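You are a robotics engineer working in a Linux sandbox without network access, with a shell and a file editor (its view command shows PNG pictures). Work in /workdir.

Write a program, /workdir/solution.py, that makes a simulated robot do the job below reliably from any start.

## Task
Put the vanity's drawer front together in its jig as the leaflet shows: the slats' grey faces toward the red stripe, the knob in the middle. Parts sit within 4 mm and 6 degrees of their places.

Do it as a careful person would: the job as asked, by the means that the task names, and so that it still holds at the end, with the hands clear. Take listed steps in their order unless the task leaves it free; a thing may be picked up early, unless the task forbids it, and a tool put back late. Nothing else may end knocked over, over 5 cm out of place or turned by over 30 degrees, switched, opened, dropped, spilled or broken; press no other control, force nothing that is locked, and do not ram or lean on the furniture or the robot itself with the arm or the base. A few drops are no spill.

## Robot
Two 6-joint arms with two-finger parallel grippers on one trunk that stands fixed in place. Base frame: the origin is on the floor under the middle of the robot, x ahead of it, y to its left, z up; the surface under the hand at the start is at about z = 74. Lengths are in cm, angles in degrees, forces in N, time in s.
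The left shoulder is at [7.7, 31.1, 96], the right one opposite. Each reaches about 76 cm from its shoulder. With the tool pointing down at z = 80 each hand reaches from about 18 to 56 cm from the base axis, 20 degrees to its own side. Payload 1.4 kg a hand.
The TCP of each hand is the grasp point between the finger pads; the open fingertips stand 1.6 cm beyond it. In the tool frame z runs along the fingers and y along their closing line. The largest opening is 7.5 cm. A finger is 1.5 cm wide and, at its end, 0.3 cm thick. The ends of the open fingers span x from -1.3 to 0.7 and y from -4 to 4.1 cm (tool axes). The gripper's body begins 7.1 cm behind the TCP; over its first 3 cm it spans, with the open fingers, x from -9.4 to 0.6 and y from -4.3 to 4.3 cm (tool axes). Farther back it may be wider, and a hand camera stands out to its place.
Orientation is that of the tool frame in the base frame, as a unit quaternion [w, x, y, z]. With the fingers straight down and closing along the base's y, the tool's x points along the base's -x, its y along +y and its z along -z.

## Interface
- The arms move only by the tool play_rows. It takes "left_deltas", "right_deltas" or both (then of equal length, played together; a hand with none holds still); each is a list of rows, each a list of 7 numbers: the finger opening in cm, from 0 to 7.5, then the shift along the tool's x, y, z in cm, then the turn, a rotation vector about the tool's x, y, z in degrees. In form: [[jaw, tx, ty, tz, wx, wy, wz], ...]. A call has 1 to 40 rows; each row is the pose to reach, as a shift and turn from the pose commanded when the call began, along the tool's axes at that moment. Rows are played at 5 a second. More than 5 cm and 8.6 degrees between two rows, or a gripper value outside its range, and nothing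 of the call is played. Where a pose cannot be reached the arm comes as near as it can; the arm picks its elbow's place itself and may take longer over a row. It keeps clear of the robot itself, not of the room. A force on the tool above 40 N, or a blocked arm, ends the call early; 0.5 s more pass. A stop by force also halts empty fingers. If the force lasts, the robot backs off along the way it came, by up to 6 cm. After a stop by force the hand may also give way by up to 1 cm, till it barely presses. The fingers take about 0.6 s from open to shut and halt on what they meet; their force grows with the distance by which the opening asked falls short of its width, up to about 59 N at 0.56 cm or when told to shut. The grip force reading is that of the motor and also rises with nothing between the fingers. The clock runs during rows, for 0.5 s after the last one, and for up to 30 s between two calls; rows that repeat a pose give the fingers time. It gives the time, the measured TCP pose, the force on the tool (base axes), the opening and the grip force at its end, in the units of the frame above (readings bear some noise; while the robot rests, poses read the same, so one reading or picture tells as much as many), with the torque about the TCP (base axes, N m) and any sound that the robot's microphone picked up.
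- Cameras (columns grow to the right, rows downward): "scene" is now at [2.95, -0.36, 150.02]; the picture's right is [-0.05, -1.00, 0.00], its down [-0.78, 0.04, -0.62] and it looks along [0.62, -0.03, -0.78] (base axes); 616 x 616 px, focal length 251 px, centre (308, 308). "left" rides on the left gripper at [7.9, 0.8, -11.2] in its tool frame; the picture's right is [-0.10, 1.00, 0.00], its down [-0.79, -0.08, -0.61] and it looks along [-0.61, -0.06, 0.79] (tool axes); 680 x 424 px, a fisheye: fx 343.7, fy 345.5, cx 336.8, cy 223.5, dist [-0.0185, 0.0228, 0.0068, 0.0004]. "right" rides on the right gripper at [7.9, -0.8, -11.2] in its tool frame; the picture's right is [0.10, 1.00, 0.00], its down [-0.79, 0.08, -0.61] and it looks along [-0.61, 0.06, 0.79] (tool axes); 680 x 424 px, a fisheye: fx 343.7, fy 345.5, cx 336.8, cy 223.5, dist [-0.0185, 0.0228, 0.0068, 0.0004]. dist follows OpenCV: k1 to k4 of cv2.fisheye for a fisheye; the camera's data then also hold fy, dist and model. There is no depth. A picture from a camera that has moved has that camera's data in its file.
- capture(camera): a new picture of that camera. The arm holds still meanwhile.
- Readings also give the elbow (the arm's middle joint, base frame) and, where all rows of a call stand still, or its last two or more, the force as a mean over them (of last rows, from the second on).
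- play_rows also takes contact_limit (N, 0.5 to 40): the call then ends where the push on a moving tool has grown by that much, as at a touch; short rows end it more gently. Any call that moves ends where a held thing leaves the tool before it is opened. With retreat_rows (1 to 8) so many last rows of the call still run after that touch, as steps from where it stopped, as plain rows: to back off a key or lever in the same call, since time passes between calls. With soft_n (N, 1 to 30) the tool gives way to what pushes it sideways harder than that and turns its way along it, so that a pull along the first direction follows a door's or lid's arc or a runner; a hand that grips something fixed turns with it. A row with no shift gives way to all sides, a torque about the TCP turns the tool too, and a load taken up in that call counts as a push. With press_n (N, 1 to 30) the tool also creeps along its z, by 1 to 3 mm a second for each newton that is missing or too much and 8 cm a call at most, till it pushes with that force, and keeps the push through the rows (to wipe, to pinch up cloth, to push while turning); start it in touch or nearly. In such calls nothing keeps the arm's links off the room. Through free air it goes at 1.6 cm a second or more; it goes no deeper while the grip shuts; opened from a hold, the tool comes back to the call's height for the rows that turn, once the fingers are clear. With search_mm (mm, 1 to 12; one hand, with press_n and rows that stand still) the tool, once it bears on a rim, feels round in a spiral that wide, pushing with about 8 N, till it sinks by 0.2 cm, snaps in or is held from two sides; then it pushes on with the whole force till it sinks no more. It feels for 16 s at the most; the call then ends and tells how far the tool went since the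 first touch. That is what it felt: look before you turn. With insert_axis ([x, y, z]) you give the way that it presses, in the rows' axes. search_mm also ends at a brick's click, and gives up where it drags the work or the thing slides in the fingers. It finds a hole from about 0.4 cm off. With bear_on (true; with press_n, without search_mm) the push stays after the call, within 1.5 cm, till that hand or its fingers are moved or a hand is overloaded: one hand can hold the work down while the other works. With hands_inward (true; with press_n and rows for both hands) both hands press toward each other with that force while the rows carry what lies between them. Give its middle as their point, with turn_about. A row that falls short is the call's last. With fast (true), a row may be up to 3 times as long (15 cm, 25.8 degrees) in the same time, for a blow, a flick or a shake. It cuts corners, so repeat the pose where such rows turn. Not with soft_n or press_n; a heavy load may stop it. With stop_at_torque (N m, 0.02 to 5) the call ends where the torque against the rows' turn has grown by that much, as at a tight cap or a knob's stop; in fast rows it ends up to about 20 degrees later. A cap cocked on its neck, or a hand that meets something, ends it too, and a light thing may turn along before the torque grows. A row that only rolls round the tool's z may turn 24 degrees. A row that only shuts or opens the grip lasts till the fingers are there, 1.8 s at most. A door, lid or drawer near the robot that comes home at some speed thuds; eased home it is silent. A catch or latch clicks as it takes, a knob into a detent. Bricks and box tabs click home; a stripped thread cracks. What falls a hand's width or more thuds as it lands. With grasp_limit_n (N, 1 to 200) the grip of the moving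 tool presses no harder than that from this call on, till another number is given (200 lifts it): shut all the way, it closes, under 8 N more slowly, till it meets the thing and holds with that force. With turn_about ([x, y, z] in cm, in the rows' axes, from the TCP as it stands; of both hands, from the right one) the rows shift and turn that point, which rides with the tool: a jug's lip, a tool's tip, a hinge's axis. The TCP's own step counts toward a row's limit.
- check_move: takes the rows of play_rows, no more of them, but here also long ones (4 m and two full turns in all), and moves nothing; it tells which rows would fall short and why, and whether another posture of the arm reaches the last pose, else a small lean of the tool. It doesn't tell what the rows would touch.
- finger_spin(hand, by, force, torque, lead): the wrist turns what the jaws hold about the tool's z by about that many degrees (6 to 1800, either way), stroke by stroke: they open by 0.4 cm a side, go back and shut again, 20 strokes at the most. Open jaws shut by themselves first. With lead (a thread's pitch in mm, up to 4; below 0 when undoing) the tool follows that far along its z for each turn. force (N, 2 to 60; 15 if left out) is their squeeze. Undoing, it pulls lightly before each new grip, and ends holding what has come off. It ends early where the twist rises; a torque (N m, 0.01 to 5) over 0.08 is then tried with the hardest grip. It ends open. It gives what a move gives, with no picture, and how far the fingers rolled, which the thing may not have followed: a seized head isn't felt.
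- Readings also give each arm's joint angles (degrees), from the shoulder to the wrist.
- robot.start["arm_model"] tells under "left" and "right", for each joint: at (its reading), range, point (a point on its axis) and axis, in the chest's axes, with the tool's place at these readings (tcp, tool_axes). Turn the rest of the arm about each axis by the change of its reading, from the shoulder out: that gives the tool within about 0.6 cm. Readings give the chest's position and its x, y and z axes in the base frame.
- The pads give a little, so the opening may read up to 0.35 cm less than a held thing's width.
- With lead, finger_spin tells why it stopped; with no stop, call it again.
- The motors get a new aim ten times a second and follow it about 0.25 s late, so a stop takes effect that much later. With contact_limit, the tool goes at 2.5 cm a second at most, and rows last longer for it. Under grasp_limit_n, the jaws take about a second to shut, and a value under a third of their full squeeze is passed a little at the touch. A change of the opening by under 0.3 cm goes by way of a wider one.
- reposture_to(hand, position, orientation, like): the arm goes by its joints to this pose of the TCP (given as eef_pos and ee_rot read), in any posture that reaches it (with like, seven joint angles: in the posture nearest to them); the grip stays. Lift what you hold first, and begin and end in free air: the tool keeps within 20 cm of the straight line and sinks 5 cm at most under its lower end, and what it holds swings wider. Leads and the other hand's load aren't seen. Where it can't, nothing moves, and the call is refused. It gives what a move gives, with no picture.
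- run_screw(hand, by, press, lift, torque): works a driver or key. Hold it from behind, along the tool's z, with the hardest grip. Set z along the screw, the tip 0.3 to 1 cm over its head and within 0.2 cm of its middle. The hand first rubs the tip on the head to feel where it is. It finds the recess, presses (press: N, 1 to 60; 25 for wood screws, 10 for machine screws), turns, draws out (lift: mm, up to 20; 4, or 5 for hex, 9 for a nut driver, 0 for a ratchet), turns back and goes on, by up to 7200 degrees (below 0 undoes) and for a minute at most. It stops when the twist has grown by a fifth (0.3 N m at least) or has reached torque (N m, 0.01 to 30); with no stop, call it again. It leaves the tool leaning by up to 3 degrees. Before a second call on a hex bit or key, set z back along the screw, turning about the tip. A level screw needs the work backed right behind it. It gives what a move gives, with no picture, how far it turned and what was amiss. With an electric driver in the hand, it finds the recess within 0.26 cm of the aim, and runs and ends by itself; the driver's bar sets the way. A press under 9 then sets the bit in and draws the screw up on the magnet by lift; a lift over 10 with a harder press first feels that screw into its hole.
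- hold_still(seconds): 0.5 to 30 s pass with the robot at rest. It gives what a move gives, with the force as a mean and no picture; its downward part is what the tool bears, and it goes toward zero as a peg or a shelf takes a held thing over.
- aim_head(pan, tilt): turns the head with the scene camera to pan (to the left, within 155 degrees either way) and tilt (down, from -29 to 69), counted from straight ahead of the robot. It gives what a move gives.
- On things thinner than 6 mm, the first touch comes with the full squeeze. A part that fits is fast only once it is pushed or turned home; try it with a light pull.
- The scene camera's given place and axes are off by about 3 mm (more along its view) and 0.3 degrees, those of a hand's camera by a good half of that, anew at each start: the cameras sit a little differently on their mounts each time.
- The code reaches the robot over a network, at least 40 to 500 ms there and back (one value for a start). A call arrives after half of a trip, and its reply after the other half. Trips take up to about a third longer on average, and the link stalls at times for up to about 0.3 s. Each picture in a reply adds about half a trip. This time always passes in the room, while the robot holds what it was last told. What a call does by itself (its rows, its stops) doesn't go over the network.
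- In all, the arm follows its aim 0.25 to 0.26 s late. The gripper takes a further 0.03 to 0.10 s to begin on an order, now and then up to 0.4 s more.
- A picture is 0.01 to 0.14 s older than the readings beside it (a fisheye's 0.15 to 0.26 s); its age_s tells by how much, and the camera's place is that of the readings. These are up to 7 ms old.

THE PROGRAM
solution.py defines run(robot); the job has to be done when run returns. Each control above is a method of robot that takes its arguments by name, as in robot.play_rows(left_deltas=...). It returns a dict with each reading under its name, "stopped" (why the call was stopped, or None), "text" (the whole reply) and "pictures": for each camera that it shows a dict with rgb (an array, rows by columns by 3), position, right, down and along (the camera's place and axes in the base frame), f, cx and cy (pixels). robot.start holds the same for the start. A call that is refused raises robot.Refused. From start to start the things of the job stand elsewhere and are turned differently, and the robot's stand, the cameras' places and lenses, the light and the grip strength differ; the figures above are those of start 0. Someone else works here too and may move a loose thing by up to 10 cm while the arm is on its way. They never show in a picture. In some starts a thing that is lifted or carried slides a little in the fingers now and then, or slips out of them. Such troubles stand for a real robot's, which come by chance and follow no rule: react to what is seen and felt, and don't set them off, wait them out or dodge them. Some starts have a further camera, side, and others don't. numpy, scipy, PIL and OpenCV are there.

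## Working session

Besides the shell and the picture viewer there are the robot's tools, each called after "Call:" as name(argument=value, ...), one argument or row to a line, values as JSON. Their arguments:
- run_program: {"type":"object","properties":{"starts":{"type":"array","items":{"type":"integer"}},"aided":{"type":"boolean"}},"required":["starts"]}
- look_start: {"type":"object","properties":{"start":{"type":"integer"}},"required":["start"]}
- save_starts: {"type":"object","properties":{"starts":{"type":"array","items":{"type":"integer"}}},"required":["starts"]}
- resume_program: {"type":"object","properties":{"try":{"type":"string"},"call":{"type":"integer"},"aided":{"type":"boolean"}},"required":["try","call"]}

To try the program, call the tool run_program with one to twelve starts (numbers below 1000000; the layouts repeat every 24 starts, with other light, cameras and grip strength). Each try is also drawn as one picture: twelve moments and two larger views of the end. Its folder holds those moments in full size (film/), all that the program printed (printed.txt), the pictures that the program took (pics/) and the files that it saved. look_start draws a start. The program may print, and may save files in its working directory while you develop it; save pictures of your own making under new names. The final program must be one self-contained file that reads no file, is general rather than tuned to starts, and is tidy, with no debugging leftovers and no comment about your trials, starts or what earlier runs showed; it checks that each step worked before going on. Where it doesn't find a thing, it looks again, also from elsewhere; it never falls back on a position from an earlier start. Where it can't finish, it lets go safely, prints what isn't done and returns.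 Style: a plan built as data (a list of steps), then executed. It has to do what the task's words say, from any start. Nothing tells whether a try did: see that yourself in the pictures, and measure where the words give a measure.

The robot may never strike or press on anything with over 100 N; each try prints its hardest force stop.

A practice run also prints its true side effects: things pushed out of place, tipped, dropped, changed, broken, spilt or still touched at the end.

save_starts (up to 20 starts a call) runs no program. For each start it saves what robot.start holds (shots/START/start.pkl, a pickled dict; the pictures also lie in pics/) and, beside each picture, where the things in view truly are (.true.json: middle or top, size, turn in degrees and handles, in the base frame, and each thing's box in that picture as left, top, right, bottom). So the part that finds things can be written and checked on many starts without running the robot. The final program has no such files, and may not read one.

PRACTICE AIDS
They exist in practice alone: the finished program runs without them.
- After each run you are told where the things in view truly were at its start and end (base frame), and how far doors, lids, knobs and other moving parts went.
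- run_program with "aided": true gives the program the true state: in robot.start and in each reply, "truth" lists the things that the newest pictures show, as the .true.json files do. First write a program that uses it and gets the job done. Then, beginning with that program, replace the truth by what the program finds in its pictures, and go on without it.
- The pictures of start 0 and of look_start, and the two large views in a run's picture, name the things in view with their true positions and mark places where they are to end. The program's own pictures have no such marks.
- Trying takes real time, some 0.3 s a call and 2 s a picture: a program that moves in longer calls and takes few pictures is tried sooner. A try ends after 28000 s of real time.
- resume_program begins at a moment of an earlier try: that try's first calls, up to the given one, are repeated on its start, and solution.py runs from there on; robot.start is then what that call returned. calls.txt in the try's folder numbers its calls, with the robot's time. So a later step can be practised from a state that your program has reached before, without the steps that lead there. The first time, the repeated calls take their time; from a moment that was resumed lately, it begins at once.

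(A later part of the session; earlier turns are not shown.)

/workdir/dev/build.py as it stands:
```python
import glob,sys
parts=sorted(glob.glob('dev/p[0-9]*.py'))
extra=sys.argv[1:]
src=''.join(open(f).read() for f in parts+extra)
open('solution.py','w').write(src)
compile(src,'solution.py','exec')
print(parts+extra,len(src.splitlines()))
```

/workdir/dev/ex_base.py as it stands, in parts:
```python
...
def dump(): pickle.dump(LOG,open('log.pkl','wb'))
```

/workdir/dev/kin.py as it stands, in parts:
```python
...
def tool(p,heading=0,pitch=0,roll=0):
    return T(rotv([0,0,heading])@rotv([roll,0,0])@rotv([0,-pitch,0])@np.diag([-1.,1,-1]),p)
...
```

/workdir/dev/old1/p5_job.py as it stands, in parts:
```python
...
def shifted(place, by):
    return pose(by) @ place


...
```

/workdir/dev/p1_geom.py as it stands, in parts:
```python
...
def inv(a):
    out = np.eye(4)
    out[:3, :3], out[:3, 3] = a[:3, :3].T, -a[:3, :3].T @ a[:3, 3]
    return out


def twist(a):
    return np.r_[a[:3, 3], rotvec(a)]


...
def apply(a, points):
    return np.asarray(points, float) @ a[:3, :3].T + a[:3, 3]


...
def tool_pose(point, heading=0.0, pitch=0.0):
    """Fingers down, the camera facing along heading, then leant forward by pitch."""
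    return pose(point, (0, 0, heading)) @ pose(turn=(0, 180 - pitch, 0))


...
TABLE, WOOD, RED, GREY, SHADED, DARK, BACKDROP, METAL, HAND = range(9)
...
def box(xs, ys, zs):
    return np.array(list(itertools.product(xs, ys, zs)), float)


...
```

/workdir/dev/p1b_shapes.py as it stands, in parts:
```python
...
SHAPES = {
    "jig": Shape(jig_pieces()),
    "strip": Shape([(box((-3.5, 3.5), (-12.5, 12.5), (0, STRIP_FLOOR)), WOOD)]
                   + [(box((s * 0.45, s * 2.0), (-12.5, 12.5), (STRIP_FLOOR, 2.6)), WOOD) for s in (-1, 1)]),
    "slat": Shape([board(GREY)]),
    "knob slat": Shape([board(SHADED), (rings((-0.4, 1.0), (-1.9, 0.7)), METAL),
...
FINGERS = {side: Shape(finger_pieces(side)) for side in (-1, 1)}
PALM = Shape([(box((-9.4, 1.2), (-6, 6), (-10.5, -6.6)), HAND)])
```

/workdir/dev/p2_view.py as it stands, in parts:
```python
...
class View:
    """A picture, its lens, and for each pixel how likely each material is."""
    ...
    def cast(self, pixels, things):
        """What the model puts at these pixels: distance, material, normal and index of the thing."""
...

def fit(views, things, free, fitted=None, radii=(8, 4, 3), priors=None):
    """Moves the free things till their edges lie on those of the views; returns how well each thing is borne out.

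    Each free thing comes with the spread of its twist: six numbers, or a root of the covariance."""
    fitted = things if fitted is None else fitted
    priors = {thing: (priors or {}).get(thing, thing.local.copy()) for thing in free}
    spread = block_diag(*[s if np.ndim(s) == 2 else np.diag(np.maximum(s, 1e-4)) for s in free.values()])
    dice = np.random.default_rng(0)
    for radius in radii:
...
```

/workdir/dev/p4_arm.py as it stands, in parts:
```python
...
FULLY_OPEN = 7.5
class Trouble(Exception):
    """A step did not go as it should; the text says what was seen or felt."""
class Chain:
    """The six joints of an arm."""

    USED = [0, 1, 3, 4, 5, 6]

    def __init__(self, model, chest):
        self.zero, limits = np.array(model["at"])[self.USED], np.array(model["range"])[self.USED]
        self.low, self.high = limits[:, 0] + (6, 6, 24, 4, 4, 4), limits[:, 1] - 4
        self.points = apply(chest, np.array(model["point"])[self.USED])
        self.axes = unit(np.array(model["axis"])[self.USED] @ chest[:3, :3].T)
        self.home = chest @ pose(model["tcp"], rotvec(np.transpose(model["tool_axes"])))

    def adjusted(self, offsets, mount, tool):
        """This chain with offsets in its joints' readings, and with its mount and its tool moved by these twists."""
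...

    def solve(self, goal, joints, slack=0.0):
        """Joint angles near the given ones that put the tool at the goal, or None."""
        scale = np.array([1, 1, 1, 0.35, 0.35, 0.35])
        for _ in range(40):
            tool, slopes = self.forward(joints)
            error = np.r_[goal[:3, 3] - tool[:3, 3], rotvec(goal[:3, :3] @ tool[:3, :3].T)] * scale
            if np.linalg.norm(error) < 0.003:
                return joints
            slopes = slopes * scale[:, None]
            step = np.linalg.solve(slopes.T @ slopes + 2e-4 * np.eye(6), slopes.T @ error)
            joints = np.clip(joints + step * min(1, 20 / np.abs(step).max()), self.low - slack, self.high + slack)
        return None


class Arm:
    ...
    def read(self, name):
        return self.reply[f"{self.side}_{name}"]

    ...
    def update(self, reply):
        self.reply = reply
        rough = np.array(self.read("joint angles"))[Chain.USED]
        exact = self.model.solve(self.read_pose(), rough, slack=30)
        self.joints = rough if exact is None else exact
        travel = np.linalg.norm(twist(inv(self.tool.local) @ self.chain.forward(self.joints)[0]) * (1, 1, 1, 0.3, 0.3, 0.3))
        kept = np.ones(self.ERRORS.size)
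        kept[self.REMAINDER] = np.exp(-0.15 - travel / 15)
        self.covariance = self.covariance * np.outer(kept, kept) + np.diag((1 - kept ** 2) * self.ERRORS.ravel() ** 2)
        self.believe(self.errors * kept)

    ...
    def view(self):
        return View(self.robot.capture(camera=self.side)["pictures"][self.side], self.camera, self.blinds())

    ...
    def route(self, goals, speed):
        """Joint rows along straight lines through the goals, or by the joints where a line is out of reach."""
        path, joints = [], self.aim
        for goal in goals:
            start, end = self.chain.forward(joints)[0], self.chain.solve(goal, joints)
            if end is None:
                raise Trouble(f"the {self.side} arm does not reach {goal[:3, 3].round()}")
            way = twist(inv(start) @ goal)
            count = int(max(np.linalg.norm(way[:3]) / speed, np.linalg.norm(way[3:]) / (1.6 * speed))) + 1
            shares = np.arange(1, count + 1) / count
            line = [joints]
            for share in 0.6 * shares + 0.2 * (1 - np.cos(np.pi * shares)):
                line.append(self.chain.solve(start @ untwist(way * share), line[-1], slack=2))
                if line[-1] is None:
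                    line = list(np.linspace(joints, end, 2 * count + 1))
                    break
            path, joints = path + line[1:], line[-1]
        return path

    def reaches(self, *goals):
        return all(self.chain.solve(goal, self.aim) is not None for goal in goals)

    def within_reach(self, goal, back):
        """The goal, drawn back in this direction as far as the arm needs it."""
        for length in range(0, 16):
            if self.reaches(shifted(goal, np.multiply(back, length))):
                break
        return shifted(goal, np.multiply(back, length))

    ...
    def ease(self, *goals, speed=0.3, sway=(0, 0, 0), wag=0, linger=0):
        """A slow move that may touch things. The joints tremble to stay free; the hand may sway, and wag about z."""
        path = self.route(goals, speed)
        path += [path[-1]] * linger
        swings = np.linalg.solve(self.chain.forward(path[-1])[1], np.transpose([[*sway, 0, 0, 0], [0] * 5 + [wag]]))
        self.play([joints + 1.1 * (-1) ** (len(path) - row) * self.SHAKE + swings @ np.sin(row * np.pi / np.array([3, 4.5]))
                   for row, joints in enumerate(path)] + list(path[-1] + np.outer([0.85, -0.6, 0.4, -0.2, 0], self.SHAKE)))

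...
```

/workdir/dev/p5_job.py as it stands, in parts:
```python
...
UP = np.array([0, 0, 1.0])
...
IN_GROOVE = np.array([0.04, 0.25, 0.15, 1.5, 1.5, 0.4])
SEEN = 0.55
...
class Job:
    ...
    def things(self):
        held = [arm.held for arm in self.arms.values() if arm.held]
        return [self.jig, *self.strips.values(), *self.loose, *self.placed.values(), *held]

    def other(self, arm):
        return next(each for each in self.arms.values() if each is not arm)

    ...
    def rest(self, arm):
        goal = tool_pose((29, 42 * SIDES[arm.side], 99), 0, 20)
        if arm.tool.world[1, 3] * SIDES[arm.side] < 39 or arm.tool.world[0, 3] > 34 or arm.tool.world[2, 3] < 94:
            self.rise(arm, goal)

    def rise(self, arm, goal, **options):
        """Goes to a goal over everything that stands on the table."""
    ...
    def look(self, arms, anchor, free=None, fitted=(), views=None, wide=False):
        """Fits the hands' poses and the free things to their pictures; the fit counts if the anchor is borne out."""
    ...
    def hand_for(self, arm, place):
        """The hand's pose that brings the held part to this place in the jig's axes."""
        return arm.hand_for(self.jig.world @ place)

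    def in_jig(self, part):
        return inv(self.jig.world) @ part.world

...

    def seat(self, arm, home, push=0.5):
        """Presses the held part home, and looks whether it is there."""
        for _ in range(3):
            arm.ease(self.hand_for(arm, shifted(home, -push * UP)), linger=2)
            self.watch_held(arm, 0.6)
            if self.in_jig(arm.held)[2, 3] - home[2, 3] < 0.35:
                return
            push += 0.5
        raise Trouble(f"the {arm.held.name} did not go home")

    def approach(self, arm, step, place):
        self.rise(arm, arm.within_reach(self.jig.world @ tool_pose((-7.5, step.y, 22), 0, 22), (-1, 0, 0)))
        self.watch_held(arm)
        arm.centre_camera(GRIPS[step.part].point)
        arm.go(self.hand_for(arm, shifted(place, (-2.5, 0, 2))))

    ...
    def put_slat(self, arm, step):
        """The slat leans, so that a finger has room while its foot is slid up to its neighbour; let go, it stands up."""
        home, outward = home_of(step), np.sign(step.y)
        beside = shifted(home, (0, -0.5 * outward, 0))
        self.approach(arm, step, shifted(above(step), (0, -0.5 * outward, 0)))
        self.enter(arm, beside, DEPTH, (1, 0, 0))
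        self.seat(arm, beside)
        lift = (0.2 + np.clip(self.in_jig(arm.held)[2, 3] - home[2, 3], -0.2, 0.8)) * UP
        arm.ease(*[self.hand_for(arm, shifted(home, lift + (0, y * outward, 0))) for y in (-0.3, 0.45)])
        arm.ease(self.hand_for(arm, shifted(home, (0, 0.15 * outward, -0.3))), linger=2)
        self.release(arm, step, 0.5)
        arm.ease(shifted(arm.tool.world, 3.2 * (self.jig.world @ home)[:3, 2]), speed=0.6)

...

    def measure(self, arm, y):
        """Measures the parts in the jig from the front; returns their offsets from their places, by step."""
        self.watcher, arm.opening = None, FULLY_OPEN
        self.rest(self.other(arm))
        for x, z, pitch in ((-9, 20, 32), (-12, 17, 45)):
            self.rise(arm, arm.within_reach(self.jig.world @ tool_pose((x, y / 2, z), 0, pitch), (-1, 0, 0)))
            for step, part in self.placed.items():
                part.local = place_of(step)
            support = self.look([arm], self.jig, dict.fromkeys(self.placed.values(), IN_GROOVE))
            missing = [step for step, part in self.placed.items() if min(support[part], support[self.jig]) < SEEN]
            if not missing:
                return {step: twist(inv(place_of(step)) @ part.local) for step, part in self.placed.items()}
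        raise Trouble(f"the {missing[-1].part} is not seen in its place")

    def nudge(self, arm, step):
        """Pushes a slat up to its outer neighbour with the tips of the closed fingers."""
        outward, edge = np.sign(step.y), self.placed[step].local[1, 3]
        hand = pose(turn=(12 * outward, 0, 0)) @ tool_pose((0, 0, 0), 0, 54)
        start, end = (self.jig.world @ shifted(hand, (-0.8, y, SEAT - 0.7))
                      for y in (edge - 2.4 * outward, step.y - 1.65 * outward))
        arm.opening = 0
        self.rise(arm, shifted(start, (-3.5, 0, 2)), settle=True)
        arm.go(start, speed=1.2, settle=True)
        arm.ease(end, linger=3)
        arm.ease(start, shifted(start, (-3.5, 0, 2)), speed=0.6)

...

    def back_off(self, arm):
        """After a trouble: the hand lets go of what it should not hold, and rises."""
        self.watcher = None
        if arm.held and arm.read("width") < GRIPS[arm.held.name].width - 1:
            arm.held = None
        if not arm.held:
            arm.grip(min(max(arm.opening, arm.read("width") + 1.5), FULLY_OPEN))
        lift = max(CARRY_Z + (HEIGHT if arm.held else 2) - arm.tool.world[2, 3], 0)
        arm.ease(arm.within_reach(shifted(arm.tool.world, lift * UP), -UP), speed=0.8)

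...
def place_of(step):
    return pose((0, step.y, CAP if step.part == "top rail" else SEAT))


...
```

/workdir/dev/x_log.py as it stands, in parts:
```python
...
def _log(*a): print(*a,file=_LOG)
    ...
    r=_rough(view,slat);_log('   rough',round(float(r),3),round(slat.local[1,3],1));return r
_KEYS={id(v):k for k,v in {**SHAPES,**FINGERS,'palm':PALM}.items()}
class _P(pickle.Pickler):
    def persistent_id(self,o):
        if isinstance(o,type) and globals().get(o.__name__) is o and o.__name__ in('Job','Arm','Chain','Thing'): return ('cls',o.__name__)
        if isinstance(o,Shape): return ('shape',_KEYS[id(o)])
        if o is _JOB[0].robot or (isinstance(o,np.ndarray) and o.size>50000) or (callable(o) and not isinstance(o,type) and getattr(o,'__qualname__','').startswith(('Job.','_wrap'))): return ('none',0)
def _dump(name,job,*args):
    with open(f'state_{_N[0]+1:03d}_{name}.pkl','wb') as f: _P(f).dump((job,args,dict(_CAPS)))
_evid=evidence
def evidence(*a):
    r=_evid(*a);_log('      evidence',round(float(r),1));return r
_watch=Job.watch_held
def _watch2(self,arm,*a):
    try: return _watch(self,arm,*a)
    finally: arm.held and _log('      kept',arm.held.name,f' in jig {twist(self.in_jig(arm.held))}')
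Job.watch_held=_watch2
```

View /workdir/v/a.png

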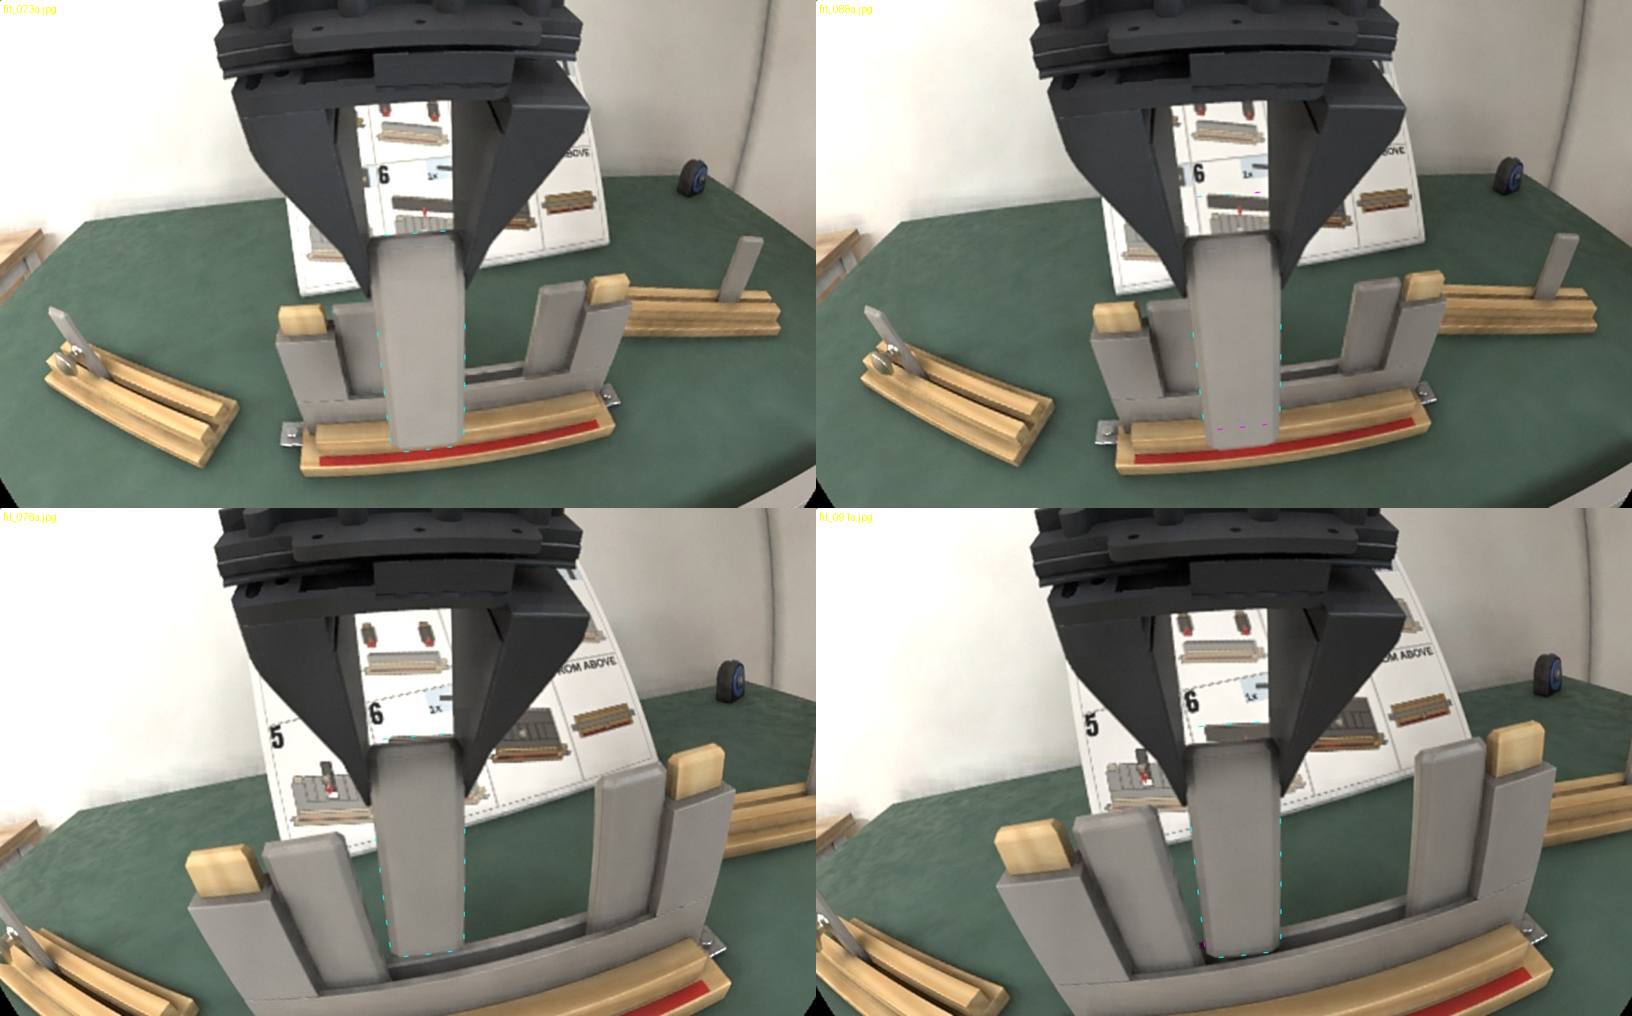

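```bash
cd /workdir; python3 - <<'EOF'
p='dev/p4_arm.py'; s=open(p).read()
s=s.replace('''    USED = [0, 1, 3, 4, 5, 6]
''','''    USED = [0, 1, 3, 4, 5, 6]
    MARGINS = np.array([6, 6, 24, 6, 6, 6])
''')
s=s.replace('''        self.zero, limits = np.array(model["at"])[self.USED], np.array(model["range"])[self.USED]
        self.low, self.high = limits[:, 0] + (6, 6, 24, 4, 4, 4), limits[:, 1] - 4
''','''        self.zero, (self.low, self.high) = np.array(model["at"])[self.USED], np.array(model["range"])[self.USED].T
''')
s=s.replace('''    def solve(self, goal, joints, slack=0.0):
        """Joint angles near the given ones that put the tool at the goal, or None."""
        scale = np.array([1, 1, 1, 0.35, 0.35, 0.35])
''','''    def solve(self, goal, joints, margin):
        """Joint angles near the given ones that put the tool at the goal, or None; they keep this share of the margins."""
        scale = np.array([1, 1, 1, 0.35, 0.35, 0.35])
        low, high = self.low + margin * self.MARGINS, self.high - margin * self.MARGINS.min()
''')
s=s.replace("self.low - slack, self.high + slack)","low, high)")
s=s.replace("rough, slack=30)","rough, -2)").replace("self.chain.solve(goal, joints)","self.chain.solve(goal, joints, 0.5)").replace("line[-1], slack=2)","line[-1], 0.4)").replace("self.chain.solve(goal, self.aim) is not None","self.chain.solve(goal, self.aim, 1) is not None")
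open(p,'w').write(s)

p='dev/p2_view.py'; s=open(p).read()
s=s.replace('''def fit(views, things, free''','''def covered(view, things, thing):
    """The share of the pixels that should show this thing that do have its colour."""
    corners = np.clip(view.pixels(apply(thing.world, thing.shape.points)), 0, view.size - 1)
    pixels = box(*np.linspace(corners.min(0), corners.max(0), 24).T, [0])[:, :2]
    _, paint, _, owner = view.cast(pixels, things)
    mine = (owner == things.index(thing)) & (paint < METAL)
    column, row = pixels[mine].round().astype(int).T
    return np.sum(view.odds[row, column, np.where(paint[mine] == GREY, SHADED, paint[mine])] > 0.3) / (mine.sum() + 1)


def fit(views, things, free''')
open(p,'w').write(s)

p='dev/p5_job.py'; s=open(p).read()
a=s.index('    def seat(self'); b=s.index('    def approach')
s=s[:a]+'''    def seat(self, arm, home, push=0.5):
        """Presses the held part home; returns how far above that it is felt to stand."""
        arm.ease(self.hand_for(arm, shifted(home, -push * UP)), linger=2)
        if self.in_jig(arm.held)[2, 3] - home[2, 3] > 0.4:
            arm.ease(self.hand_for(arm, shifted(home, -(push + 0.5) * UP)), sway=(0.15, 0.1, 0), wag=2, linger=12)
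        return self.in_jig(arm.held)[2, 3] - home[2, 3]

'''+s[b:]
s=s.replace('''        self.seat(arm, beside)
        lift = (0.2 + np.clip(self.in_jig(arm.held)[2, 3] - home[2, 3], -0.2, 0.8)) * UP
''','''        lift = (0.2 + max(self.seat(arm, beside), -0.2)) * UP
''')
a=s.index('    def measure(self'); b=s.index('    def nudge')
s=s[:a]+'''    def measure(self, arm, step):
        """Looks at the jig from the front: all its parts must be there. Returns the offset of this step's part."""
        part = self.placed[step]
        self.watcher, arm.opening = None, FULLY_OPEN
        self.rest(self.other(arm))
        for x, z, pitch in ((-9, 22, 28), (-12, 19, 38), (-6, 24, 16)):
            self.rise(arm, arm.within_reach(self.jig.world @ tool_pose((x, step.y / 2, z), 0, pitch), (-1, 0, 0)))
            part.local, view = place_of(step), arm.view()
            hemmed_in = step.part == "knob slat"
            free = {part: IN_GROOVE * (1, 0.1, 1, 0.1, 1, 1) if hemmed_in else IN_GROOVE}
            support = self.look([arm], self.jig, free, self.placed.values(), [view])
            missing = [each for each in self.placed.values() if covered(view, self.things(), each) < 0.8]
            if not missing and support[self.jig] > SEEN and (hemmed_in or support[part] > SEEN):
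                return twist(inv(place_of(step)) @ part.local)
        raise Trouble(f"the {(missing or [part])[-1].name} is not seen in its place")

'''+s[b:]
a=s.index('        for _ in range(3):\n            offsets'); b=s.index('    def back_off')
s=s[:a]+'''        offset = self.measure(arm, step)
        for _ in range(2):
            if step.part == "slat" and -offset[1] * np.sign(step.y) > 0.13:
                self.nudge(arm, step)
                offset = self.measure(arm, step)
        if np.linalg.norm(offset[:3]) > 0.38 or np.linalg.norm(offset[3:]) > 5:
            raise Trouble(f"the {step.part} sits {np.linalg.norm(offset[:3]):.1f} cm off its place")
        self.placed[step].local = place_of(step)

'''+s[b:]
open(p,'w').write(s)

p='dev/x_log.py'; s=open(p).read()
a=s.index('_KEYS=')
s=s[:a]+'''_KEYS={id(v):k for k,v in {**SHAPES,**FINGERS,'palm':PALM}.items()}
_vinit=View.__init__
def _vinit2(self,picture,*a):
    _vinit(self,picture,*a); self.pic=picture
View.__init__=_vinit2
def _dump(name,views,things,**more):
    d=dict(things=[(_KEYS[id(t.shape)],t.world) for t in things],**more,
      views=[dict(pic={**v.pic,'rgb':cv2.imencode('.png',np.asarray(v.pic['rgb']))[1]},cam=v.camera.world,blinds=[(_KEYS[id(t.shape)],t.world) for t in v.blinds]) for v in views])
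    pickle.dump(d,open(f'state_{_N[0]:03d}_{name}.pkl','wb'))
_evid=evidence
def evidence(*a):
    r=_evid(*a);_log('      evidence',round(float(r),1));return r
_cov=covered
def covered(view,things,thing):
    r=_cov(view,things,thing);_log('      covered',thing.name,round(float(r),2));return r
_views=Job.views;_LAST=[None]
def _views2(self,arms):
    _LAST[0]=_views(self,arms);return _LAST[0]
Job.views=_views2
_watch=Job.watch_held
def _watch2(self,arm,*a):
    try: return _watch(self,arm,*a)
    finally:
        _log('      kept',arm.held.name,f' in jig {twist(self.in_jig(arm.held))}')
        if DUMP: _dump('watch',_LAST[0],self.things(),tool=arm.tool.world)
Job.watch_held=_watch2
DUMP=True
'''
open(p,'w').write(s)
EOF
python3 dev/build.py dev/x_log.py; df -h /workdir | tail -1
```

```text
['dev/p1_geom.py', 'dev/p1b_shapes.py', 'dev/p2_view.py', 'dev/p3_find.py', 'dev/p4_arm.py', 'dev/p5_job.py', 'dev/x_log.py'] 1319
/dev/vda        252G  2.6G   79G   4% /
```

Call:
run_program(
  starts=[52,53,54,55,56,57,58,59,60,61,62,63],
  aided=true,
)

```text
start 52: the program ran to its end; ended at 274 s after 127 calls; force stops 0; side effects: none; picture: runs/014_start52/film.png
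truly, at the start (base frame, cm): drawer stile middle [41.9, 18.9, 80.1], turned -102.0 degrees; plain slat middle [43.2, 25.3, 80.1], turned -102.0 degrees; plain slat middle [45.8, 37.7, 80.1], turned -102.0 degrees; knob slat middle [43.0, 32.0, 80.0], turned -102.0 degrees; plain slat middle [52.9, -31.5, 80.1], turned -62.0 degrees; plain slat middle [59.4, -44.0, 80.1], turned -62.0 degrees; drawer stile middle [56.1, -37.8, 80.1], turned -62.0 degrees; grooved rail middle [37.1, -31.0, 76.2], turned -66.0 degrees; slotted strip middle [43.8, 28.2, 75.3], turned -102.0 degrees; slotted strip middle [57.1, -39.5, 75.3], turned -62.0 degrees; leaflet middle [74.2, 0.6, 87.3], turned -74.0 degrees
truly, at the end (base frame, cm): drawer stile middle [48.0, 5.1, 83.0], turned -90.0 degrees; plain slat middle [48.0, 1.5, 82.9], turned -90.0 degrees; plain slat middle [42.0, 46.8, 74.4], turned -32.0 degrees; knob slat middle [42.8, 32.0, 80.0], turned -102.0 degrees; plain slat middle [48.0, -11.5, 82.9], turned -90.0 degrees; plain slat middle [59.3, -44.0, 80.1], turned -62.0 degrees; drawer stile middle [48.0, -15.0, 83.0], turned -90.0 degrees; grooved rail middle [37.1, -31.0, 76.2], turned -66.0 degrees; slotted strip middle [43.8, 28.2, 75.3], turned -102.0 degrees; slotted strip middle [57.0, -39.5, 75.3], turned -62.0 degrees
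Trying again: the left arm was stopped: stopped in row 10 (left hand): the held thing left the tool; the commanded pose is now the measured one
Trying again: no slat stands in the left strip
Trying again: no slat stands in the left strip
Stopped: no slat stands in the left strip. Not done: slat, slat, knob slat, top rail

start 53: the program ran to its end; ended at 496 s after 193 calls; force stops 0; side effects: none; picture: runs/014_start53/film.png
truly, at the start (base frame, cm): drawer stile middle [37.9, 11.4, 80.1], turned -114.0 degrees; plain slat middle [40.6, 17.3, 80.1], turned -114.0 degrees; plain slat middle [45.7, 28.9, 80.1], turned -114.0 degrees; knob slat middle [41.7, 23.9, 80.0], turned -114.0 degrees; plain slat middle [56.6, -25.6, 80.1], turned -71.0 degrees; plain slat middle [61.2, -38.8, 80.1], turned -71.0 degrees; drawer stile middle [58.9, -32.2, 80.1], turned -71.0 degrees; grooved rail middle [36.5, -35.0, 76.2], turned -122.0 degrees; slotted strip middle [41.8, 20.1, 75.3], turned -114.0 degrees; slotted strip middle [59.6, -34.1, 75.3], turned -71.0 degrees
truly, at the end (base frame, cm): drawer stile middle [48.0, 5.0, 83.0], turned -90.0 degrees; plain slat middle [48.0, 1.5, 82.9], turned -90.0 degrees; plain slat middle [48.0, -1.7, 82.9], turned -90.0 degrees; knob slat middle [46.6, -4.9, 82.9], turned -90.0 degrees; plain slat middle [48.0, -11.5, 82.9], turned -90.0 degrees; plain slat middle [48.0, -8.3, 82.9], turned -90.0 degrees; drawer stile middle [48.0, -15.0, 83.0], turned -90.0 degrees; grooved rail middle [48.0, -5.0, 88.2], turned -90.0 degrees; slotted strip middle [41.7, 20.1, 75.3], turned -114.0 degrees; slotted strip middle [59.5, -34.1, 75.3], turned -71.0 degrees

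start 54: the program ran to its end; ended at 479 s after 203 calls; force stops 0; side effects: none; picture: runs/014_start54/film.png
truly, at the start (base frame, cm): drawer stile middle [48.7, 18.0, 80.1], turned -109.0 degrees; plain slat middle [50.7, 24.2, 80.1], turned -109.0 degrees; plain slat middle [54.8, 36.2, 80.1], turned -109.0 degrees; knob slat middle [51.3, 30.9, 80.0], turned -109.0 degrees; plain slat middle [58.2, -25.5, 80.1], turned -105.0 degrees; plain slat middle [54.5, -39.0, 80.1], turned -105.0 degrees; drawer stile middle [56.4, -32.2, 80.1], turned -105.0 degrees; grooved rail middle [32.0, -26.9, 76.2], turned -91.0 degrees; slotted strip middle [51.7, 27.0, 75.3], turned -109.0 degrees; slotted strip middle [55.8, -34.1, 75.3], turned -105.0 degrees
truly, at the end (base frame, cm): drawer stile middle [48.0, 5.0, 83.0], turned -90.0 degrees; plain slat middle [48.0, 1.5, 82.9], turned -90.0 degrees; plain slat middle [48.0, -1.7, 82.9], turned -90.0 degrees; knob slat middle [46.6, -5.0, 82.9], turned -90.0 degrees; plain slat middle [48.0, -11.5, 82.9], turned -90.0 degrees; plain slat middle [48.0, -8.3, 82.9], turned -90.0 degrees; drawer stile middle [48.0, -15.0, 83.0], turned -90.0 degrees; grooved rail middle [48.0, -5.0, 88.2], turned -90.0 degrees; slotted strip middle [51.6, 27.1, 75.3], turned -108.0 degrees; slotted strip middle [55.8, -34.1, 75.3], turned -105.0 degrees

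start 55: the program ran to its end; ended at 513 s after 211 calls; force stops 0; side effects: none; picture: runs/014_start55/film.png
truly, at the start (base frame, cm): drawer stile middle [43.4, 16.0, 80.1], turned -95.0 degrees; plain slat middle [44.0, 22.5, 80.1], turned -95.0 degrees; plain slat middle [45.1, 35.1, 80.1], turned -95.0 degrees; knob slat middle [43.0, 29.1, 80.0], turned -95.0 degrees; plain slat middle [51.4, -26.9, 80.1], turned -83.0 degrees; plain slat middle [53.1, -40.8, 80.1], turned -83.0 degrees; drawer stile middle [52.2, -33.9, 80.1], turned -83.0 degrees; grooved rail middle [37.9, -25.9, 76.2], turned -90.0 degrees; slotted strip middle [44.2, 25.5, 75.3], turned -95.0 degrees; slotted strip middle [52.5, -35.9, 75.3], turned -83.0 degrees
truly, at the end (base frame, cm): drawer stile middle [48.0, 5.0, 83.0], turned -90.0 degrees; plain slat middle [48.0, 1.5, 82.9], turned -90.0 degrees; plain slat middle [48.0, -1.7, 82.9], turned -90.0 degrees; knob slat middle [46.6, -5.0, 82.9], turned -90.0 degrees; plain slat middle [48.0, -11.5, 82.9], turned -90.0 degrees; plain slat middle [48.0, -8.3, 82.9], turned -90.0 degrees; drawer stile middle [48.0, -15.0, 83.0], turned -90.0 degrees; grooved rail middle [48.0, -4.9, 88.2], turned -90.0 degrees; slotted strip middle [44.2, 25.5, 75.3], turned -95.0 degrees; slotted strip middle [52.4, -35.9, 75.3], turned -83.0 degrees

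start 56: the program ran to its end; ended at 453 s after 204 calls; force stops 0; side effects: none; picture: runs/014_start56/film.png
truly, at the start (base frame, cm): drawer stile middle [61.8, 7.1, 80.1], turned -79.0 degrees; plain slat middle [60.5, 13.5, 80.1], turned -79.0 degrees; plain slat middle [58.1, 26.0, 80.1], turned -79.0 degrees; knob slat middle [57.7, 19.6, 80.0], turned -79.0 degrees; plain slat middle [51.7, -29.8, 80.1], turned -87.0 degrees; plain slat middle [52.3, -43.7, 80.1], turned -87.0 degrees; drawer stile middle [52.0, -36.7, 80.1], turned -87.0 degrees; grooved rail middle [32.5, -34.7, 76.2], turned -89.0 degrees; slotted strip middle [52.1, -38.7, 75.3], turned -87.0 degrees
truly, at the end (base frame, cm): drawer stile middle [48.0, 5.0, 83.0], turned -90.0 degrees; plain slat middle [48.0, 1.5, 82.9], turned -90.0 degrees; plain slat middle [48.0, -1.7, 82.9], turned -90.0 degrees; knob slat middle [46.5, -5.0, 82.9], turned -90.0 degrees; plain slat middle [48.0, -11.5, 82.9], turned -90.0 degrees; plain slat middle [48.0, -8.3, 82.9], turned -90.0 degrees; drawer stile middle [48.0, -15.0, 83.0], turned -90.0 degrees; grooved rail middle [32.5, -34.7, 76.2], turned -89.0 degrees; slotted strip middle [52.0, -38.7, 75.3], turned -87.0 degrees
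Trying again: the right arm does not reach [ 18. -37.  91.]
Trying again: the right arm does not reach [ 18. -37.  91.]
Trying again: the right arm does not reach [ 18. -37.  91.]
Stopped: the right arm does not reach [ 18. -37.  91.]. Not done: top rail

start 57: the program ran to its end; ended at 496 s after 220 calls; force stops 0; side effects: none; picture: runs/014_start57/film.png
truly, at the start (base frame, cm): drawer stile middle [53.2, 12.5, 80.1], turned -66.0 degrees; plain slat middle [50.5, 18.4, 80.1], turned -66.0 degrees; plain slat middle [45.2, 30.0, 80.1], turned -66.0 degrees; knob slat middle [46.3, 23.7, 80.0], turned -66.0 degrees; plain slat middle [56.8, -20.7, 80.1], turned -94.0 degrees; plain slat middle [55.9, -34.6, 80.1], turned -94.0 degrees; drawer stile middle [56.4, -27.7, 80.1], turned -94.0 degrees; grooved rail middle [40.3, -30.3, 76.2], turned -76.0 degrees; slotted strip middle [49.2, 21.1, 75.3], turned -66.0 degrees; slotted strip middle [56.3, -29.7, 75.3], turned -94.0 degrees
truly, at the end (base frame, cm): drawer stile middle [48.0, 5.0, 83.0], turned -90.0 degrees; plain slat middle [48.0, 1.5, 82.9], turned -90.0 degrees; plain slat middle [48.0, -1.7, 82.9], turned -90.0 degrees; knob slat middle [46.6, -4.9, 82.9], turned -90.0 degrees; plain slat middle [48.0, -11.5, 82.9], turned -90.0 degrees; plain slat middle [48.0, -8.3, 82.9], turned -90.0 degrees; drawer stile middle [48.0, -15.0, 83.0], turned -90.0 degrees; grooved rail middle [48.0, -5.0, 88.2], turned 90.0 degrees; slotted strip middle [49.2, 21.1, 75.3], turned -66.0 degrees; slotted strip middle [56.2, -29.7, 75.3], turned -94.0 degrees
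Trying again: the strip was not found where it had been
Trying again: the strip was not found where it had been

start 58: the program ran to its end; ended at 454 s after 200 calls; force stops 0; side effects: none; picture: runs/014_start58/film.png
truly, at the start (base frame, cm): drawer stile middle [51.5, 14.9, 80.1], turned -97.0 degrees; plain slat middle [52.4, 21.4, 80.1], turned -97.0 degrees; plain slat middle [54.0, 34.0, 80.1], turned -97.0 degrees; knob slat middle [51.6, 28.0, 80.0], turned -97.0 degrees; plain slat middle [62.2, -15.8, 80.1], turned -114.0 degrees; plain slat middle [56.5, -28.6, 80.1], turned -114.0 degrees; drawer stile middle [59.4, -22.2, 80.1], turned -114.0 degrees; grooved rail middle [44.1, -28.4, 76.2], turned -79.0 degrees; slotted strip middle [52.8, 24.4, 75.3], turned -97.0 degrees; slotted strip middle [58.6, -24.0, 75.3], turned -114.0 degrees
truly, at the end (base frame, cm): drawer stile middle [48.0, 5.0, 83.0], turned -90.0 degrees; plain slat middle [48.0, 1.5, 82.9], turned -90.0 degrees; plain slat middle [48.0, -1.7, 82.9], turned -90.0 degrees; knob slat middle [46.6, -5.1, 82.9], turned -90.0 degrees; plain slat middle [48.0, -11.5, 82.9], turned -90.0 degrees; plain slat middle [48.0, -8.3, 82.9], turned -90.0 degrees; drawer stile middle [48.0, -15.0, 83.0], turned -90.0 degrees; grooved rail middle [48.0, -5.0, 88.2], turned -90.0 degrees; slotted strip middle [52.7, 24.4, 75.3], turned -97.0 degrees; slotted strip middle [58.5, -24.0, 75.3], turned -114.0 degrees

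start 59: the program ran to its end; ended at 541 s after 244 calls; force stops 0; side effects: none; picture: runs/014_start59/film.png
truly, at the start (base frame, cm): drawer stile middle [58.4, 3.6, 80.1], turned -68.0 degrees; plain slat middle [56.0, 9.6, 80.1], turned -68.0 degrees; plain slat middle [51.3, 21.4, 80.1], turned -68.0 degrees; knob slat middle [52.1, 15.0, 80.0], turned -68.0 degrees; plain slat middle [54.5, -26.1, 80.1], turned -78.0 degrees; plain slat middle [57.5, -39.8, 80.1], turned -78.0 degrees; drawer stile middle [56.0, -33.0, 80.1], turned -78.0 degrees; grooved rail middle [35.9, -31.1, 76.2], turned -113.0 degrees; slotted strip middle [56.4, -34.9, 75.3], turned -78.0 degrees
truly, at the end (base frame, cm): drawer stile middle [48.0, 5.0, 83.0], turned -90.0 degrees; plain slat middle [48.0, 1.5, 82.9], turned -90.0 degrees; plain slat middle [48.0, -1.7, 82.9], turned -90.0 degrees; knob slat middle [46.6, -4.9, 82.9], turned -90.0 degrees; plain slat middle [48.0, -11.5, 82.9], turned -90.0 degrees; plain slat middle [48.0, -8.3, 82.9], turned -90.0 degrees; drawer stile middle [48.0, -15.0, 83.0], turned -90.0 degrees; grooved rail middle [48.0, -5.0, 88.2], turned -90.0 degrees; slotted strip middle [56.4, -34.9, 75.3], turned -78.0 degrees
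Trying again: the strip was not found where it had been
Trying again: the strip was not found where it had been
Trying again: the strip was not found where it had been
Trying again: the strip was not found where it had been

start 60: the program ran to its end; ended at 521 s after 199 calls; force stops 0; side effects: none; picture: runs/014_start60/film.png
truly, at the start (base frame, cm): drawer stile middle [51.9, 16.5, 80.1], turned -119.0 degrees; plain slat middle [55.0, 22.2, 80.1], turned -119.0 degrees; plain slat middle [61.1, 33.3, 80.1], turned -119.0 degrees; knob slat middle [56.8, 28.6, 80.0], turned -119.0 degrees; plain slat middle [55.2, -28.4, 80.1], turned -78.0 degrees; plain slat middle [58.1, -42.1, 80.1], turned -78.0 degrees; drawer stile middle [56.6, -35.3, 80.1], turned -78.0 degrees; grooved rail middle [36.0, -33.1, 76.2], turned -107.0 degrees; slotted strip middle [57.0, -37.2, 75.3], turned -78.0 degrees; slotted strip middle [56.5, 24.8, 75.3], turned -119.0 degrees
truly, at the end (base frame, cm): drawer stile middle [48.0, 5.0, 83.0], turned -90.0 degrees; plain slat middle [48.0, 1.5, 82.9], turned -90.0 degrees; plain slat middle [48.0, -1.7, 82.9], turned -90.0 degrees; knob slat middle [46.6, -5.0, 82.9], turned -90.0 degrees; plain slat middle [48.0, -11.5, 82.9], turned -90.0 degrees; plain slat middle [48.0, -8.3, 82.9], turned -90.0 degrees; drawer stile middle [48.0, -15.0, 83.0], turned -90.0 degrees; grooved rail middle [48.0, -4.9, 88.2], turned -90.0 degrees; slotted strip middle [57.0, -37.2, 75.3], turned -78.0 degrees; slotted strip middle [56.4, 24.8, 75.3], turned -118.0 degrees
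Trying again: the strip was not found where it had been

start 61: the program ran to its end; ended at 471 s after 196 calls; force stops 0; side effects: none; picture: runs/014_start61/film.png
truly, at the start (base frame, cm): drawer stile middle [49.9, 21.0, 80.1], turned -109.0 degrees; plain slat middle [52.0, 27.1, 80.1], turned -109.0 degrees; plain slat middle [56.2, 39.1, 80.1], turned -109.0 degrees; knob slat middle [52.7, 33.8, 80.0], turned -109.0 degrees; plain slat middle [63.0, -21.2, 80.1], turned -109.0 degrees; plain slat middle [58.3, -34.4, 80.1], turned -109.0 degrees; drawer stile middle [60.6, -27.8, 80.1], turned -109.0 degrees; grooved rail middle [40.8, -39.3, 76.2], turned -123.0 degrees; slotted strip middle [53.0, 29.9, 75.3], turned -109.0 degrees; slotted strip middle [60.0, -29.7, 75.3], turned -109.0 degrees
truly, at the end (base frame, cm): drawer stile middle [48.0, 5.0, 83.0], turned -90.0 degrees; plain slat middle [48.0, 1.5, 82.9], turned -90.0 degrees; plain slat middle [48.0, -1.7, 82.9], turned -90.0 degrees; knob slat middle [46.6, -5.1, 82.9], turned -90.0 degrees; plain slat middle [48.0, -11.5, 82.9], turned -90.0 degrees; plain slat middle [48.0, -8.3, 82.9], turned -90.0 degrees; drawer stile middle [48.0, -15.0, 83.0], turned -90.0 degrees; grooved rail middle [48.0, -5.0, 88.2], turned -90.0 degrees; slotted strip middle [53.0, 29.9, 75.3], turned -109.0 degrees; slotted strip middle [59.9, -29.7, 75.3], turned -109.0 degrees

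start 62: the program ran to its end; ended at 489 s after 193 calls; force stops 0; side effects: none; picture: runs/014_start62/film.png
truly, at the start (base frame, cm): drawer stile middle [50.2, 19.1, 80.1], turned -93.0 degrees; plain slat middle [50.6, 25.6, 80.1], turned -93.0 degrees; plain slat middle [51.3, 38.3, 80.1], turned -93.0 degrees; knob slat middle [49.3, 32.2, 80.0], turned -93.0 degrees; plain slat middle [62.6, -30.1, 80.1], turned -124.0 degrees; plain slat middle [54.8, -41.7, 80.1], turned -124.0 degrees; drawer stile middle [58.7, -35.9, 80.1], turned -124.0 degrees; grooved rail middle [35.4, -24.8, 76.2], turned -80.0 degrees; slotted strip middle [50.7, 28.6, 75.3], turned -93.0 degrees; slotted strip middle [57.5, -37.5, 75.3], turned -124.0 degrees
truly, at the end (base frame, cm): drawer stile middle [48.0, 5.0, 83.0], turned -90.0 degrees; plain slat middle [48.0, 1.5, 82.9], turned -90.0 degrees; plain slat middle [48.0, -1.7, 82.9], turned -90.0 degrees; knob slat middle [46.6, -5.0, 82.9], turned -90.0 degrees; plain slat middle [48.0, -11.5, 82.9], turned -90.0 degrees; plain slat middle [48.0, -8.3, 82.9], turned -90.0 degrees; drawer stile middle [48.0, -15.0, 83.0], turned -90.0 degrees; grooved rail middle [48.0, -5.0, 88.2], turned -90.0 degrees; slotted strip middle [50.7, 28.6, 75.3], turned -93.0 degrees; slotted strip middle [57.5, -37.5, 75.3], turned -124.0 degrees

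start 63: the program ran to its end; ended at 478 s after 194 calls; force stops 0; side effects: none; picture: runs/014_start63/film.png
truly, at the start (base frame, cm): drawer stile middle [40.6, 10.6, 80.1], turned -116.0 degrees; plain slat middle [43.5, 16.4, 80.1], turned -116.0 degrees; plain slat middle [49.1, 27.8, 80.1], turned -116.0 degrees; knob slat middle [44.9, 22.9, 80.0], turned -116.0 degrees; plain slat middle [60.2, -26.0, 80.1], turned -107.0 degrees; plain slat middle [56.1, -39.4, 80.1], turned -107.0 degrees; drawer stile middle [58.1, -32.7, 80.1], turned -107.0 degrees; grooved rail middle [41.5, -30.8, 76.2], turned -91.0 degrees; slotted strip middle [44.8, 19.1, 75.3], turned -116.0 degrees; slotted strip middle [57.5, -34.6, 75.3], turned -107.0 degrees; leaflet middle [72.7, 6.4, 87.3], turned -83.0 degrees
truly, at the end (base frame, cm): drawer stile middle [48.0, 5.0, 83.0], turned -90.0 degrees; plain slat middle [48.0, 1.5, 82.9], turned -90.0 degrees; plain slat middle [48.0, -1.7, 82.9], turned -90.0 degrees; knob slat middle [46.6, -5.0, 82.9], turned -90.0 degrees; plain slat middle [48.0, -11.5, 82.9], turned -90.0 degrees; plain slat middle [48.0, -8.3, 82.9], turned -90.0 degrees; drawer stile middle [48.0, -15.0, 83.0], turned -90.0 degrees; grooved rail middle [48.0, -4.9, 88.2], turned -90.0 degrees; slotted strip middle [44.8, 19.1, 75.3], turned -116.0 degrees; slotted strip middle [57.5, -34.6, 75.3], turned -107.0 degrees
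```

```bash
cd /workdir; for s in 57 59 60; do grep -B14 -m1 "TROUBLE in inspect" runs/014_start$s/log.txt | grep -v "truth\|tool" | cut -c1-170; echo; done; grep -B6 -m1 TROUBLE runs/014_start56/log.txt | cut -c1-170;  grep -B4 -m1 TEXT runs/014_start52/log.txt | cut -c1-200; python3 dev/resid.py 'runs/014*'
```

```text
  fit#78 r9 jig:0.89 strip:0.52
      strip [-0.43 -0.    0.    0.   -0.   -0.23]  at [50.13 22.01 74.    0.   -0.   24.35]
 left go<rise n2 t337.1 at [44.84 17.92 91.07] err [0.06 0.01 0.07] F[-2.0, 1.3, -1.4] w7.5 
  fit#79 r9 jig:0.83 strip:0.52
      strip [-0.45 -0.02  0.    0.    0.   -0.27]  at [50.12 21.98 74.    0.   -0.   24.32]
 left go<rise n2 t338.8 at [43.51 20.58 90.81] err [-0.02 -0.06 -0.19] F[0.8, 0.2, -0.1] w7.5 
  fit#80 r9 jig:0.90 strip:0.52
      strip [-0.63  0.41 -0.    0.   -0.   -0.15]  at [50.08 21.99 74.    0.   -0.   24.43]
!! TROUBLE in inspect the strip was not found where it had been

  fit#55 r9 jig:0.91 strip:0.33
      strip [-0.43 -0.3  -0.    0.    0.   -2.67]  at [56.72 14.   74.    0.   -0.   33.26]
 left go<rise n4 t228.5 at [52.11  8.97 91.3 ] err [ 0.01 -0.2   0.3 ] F[-0.6, 1.0, 0.4] w7.5 
  fit#56 r9 strip:0.39
      strip [-0.75 -0.42  0.   -0.    0.   -1.  ]  at [56.41 13.23 74.    0.   -0.   27.92]
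 left go<rise n3 t230.3 at [50.1  11.84 90.85] err [ 0.08 -0.05 -0.15] F[1.3, -0.7, 0.1] w7.5 
  fit#57 r9 strip:0.19
      strip [-0.73  0.17  0.    0.   -0.   -1.12]  at [56.85 11.9  74.    0.   -0.   34.8 ]
!! TROUBLE in inspect the strip was not found where it had been

  fit#77 r9 jig:0.95 strip:0.53
      strip [-0.4  -0.01 -0.    0.   -0.    0.69]  at [ 56.78  24.65  74.    -0.    -0.   -28.33]
 left go<rise n2 t368.1 at [50.19 26.41 91.25] err [-0.1  -0.14  0.25] F[-2.0, 0.6, -1.1] w7.49 
  fit#78 r9 jig:0.95 strip:0.46
      strip [-0.46 -0.01 -0.    0.   -0.    0.72]  at [ 56.72  24.68  74.    -0.    -0.   -28.3 ]
 left go<rise n2 t370.5 at [51.99 29.11 91.43] err [ 0.25 -0.06  0.43] F[-1.9, 0.0, -0.5] w7.49 
  fit#79 r9 jig:0.92 strip:0.46
      strip [-0.54  0.04  0.    0.    0.    0.77]  at [ 56.68  24.76  74.    -0.    -0.   -28.25]
!! TROUBLE in inspect the strip was not found where it had been

  fit#109 r9 jig:0.97 top rail:0.98
      tool [-0.02 -0.02  0.01  0.04  0.04  0.14] 
      top rail [ 0.01 -0.08  0.   -0.   -0.    0.14]  at [ 32.66 -34.79  76.25  -0.    -0.     1.41]
== back_off [] 496s
 right grip<back_off n3 t449.0 at [ 27.75 -34.95  89.39] err [ 0.09 -0.11  0.14] F[-0.3, 0.8, -0.1] w7.5 
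 right ease<back_off n8 t451.2 at [ 27.77 -34.98  91.27] err [ 0.02 -0.03 -0.06] F[-0.3, 0.7, 0.5] w7.5 
!! TROUBLE in do the right arm does not reach [ 18. -37.  91.]
      slat [ 0.01  0.01 -0.01  0.03  0.36  0.04]  at [ 45.92  37.99  80.11   0.15   1.16 -11.31]
 left grip<take n3 t229.8 at [46.07 38.09 84.27] err [0.06 0.06 0.06] F[-0.6, -0.1, -0.4] w3.1 
 left ease<take n11 t232.7 at [46.1  38.1  87.24] err [ 0.03  0.01 -0.03] F[0.5, 0.5, -0.9] w3.1 held [ -2.24  42.94   9.07   0.37   1.28 -11.34] 
 left go<rise n19 t235.2 at [44.84 27.73 98.4 ] err [ 4.08 29.27  2.4 ] F[1.7, 0.1, 0.9] w0.0 held [-3.69 32.52 20.25 -0.51  3.65 -8.9 ] the left arm was stopped: stopped in row 10 (left hand): the he
   TEXT ["left joints allow a turn about the tool's z of: [120.0, -120.0]", 'heard: thud', 'stopped in row 10 (left hand): the held thing left the tool; the commanded pose is now the measured one']
014_start52 slat6.5 rise #50 [ 0.13 -0.02 -0.31 -1.63  0.02]
014_start56 knob slat0.0 rise #89 [ 0.1  -0.03 -0.15 -2.39 -0.24]
014_start61 slat6.5 rise #53 [ 0.02 -0.14 -0.25 -2.58 -0.11]
('knob slat', 'line_up') 22 median [ 0.02 -0.03 -0.1  -1.52 -0.11] sd [0.04 0.06 0.04 0.41 0.6 ]
('knob slat', 'rise') 11 median [ 0.04 -0.03 -0.13 -1.19 -0.27] sd [0.04 0.05 0.04 0.67 0.3 ]
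('slat', 'line_up') 50 median [ 0.05 -0.04 -0.09 -0.04  0.  ] sd [0.06 0.04 0.08 0.27 0.34]
('slat', 'rise') 46 median [ 0.03 -0.01 -0.11 -0.5   0.02] sd [0.06 0.08 0.07 0.77 0.32]
('stile', 'line_up') 25 median [ 0.12  0.01 -0.01 -0.46 -0.07] sd [0.06 0.04 0.04 0.47 0.29]
('stile', 'rise') 24 median [ 0.16  0.03 -0.03 -0.16 -0.1 ] sd [0.07 0.06 0.06 0.46 0.35]
('top rail', 'line_up') 19 median [-0.03  0.02 -0.03 -0.26  0.04] sd [0.05 0.03 0.04 0.29 0.24]
('top rail', 'rise') 10 median [ 0.04 -0.04  0.01 -0.47 -0.07] sd [0.04 0.05 0.02 0.45 0.24]
```

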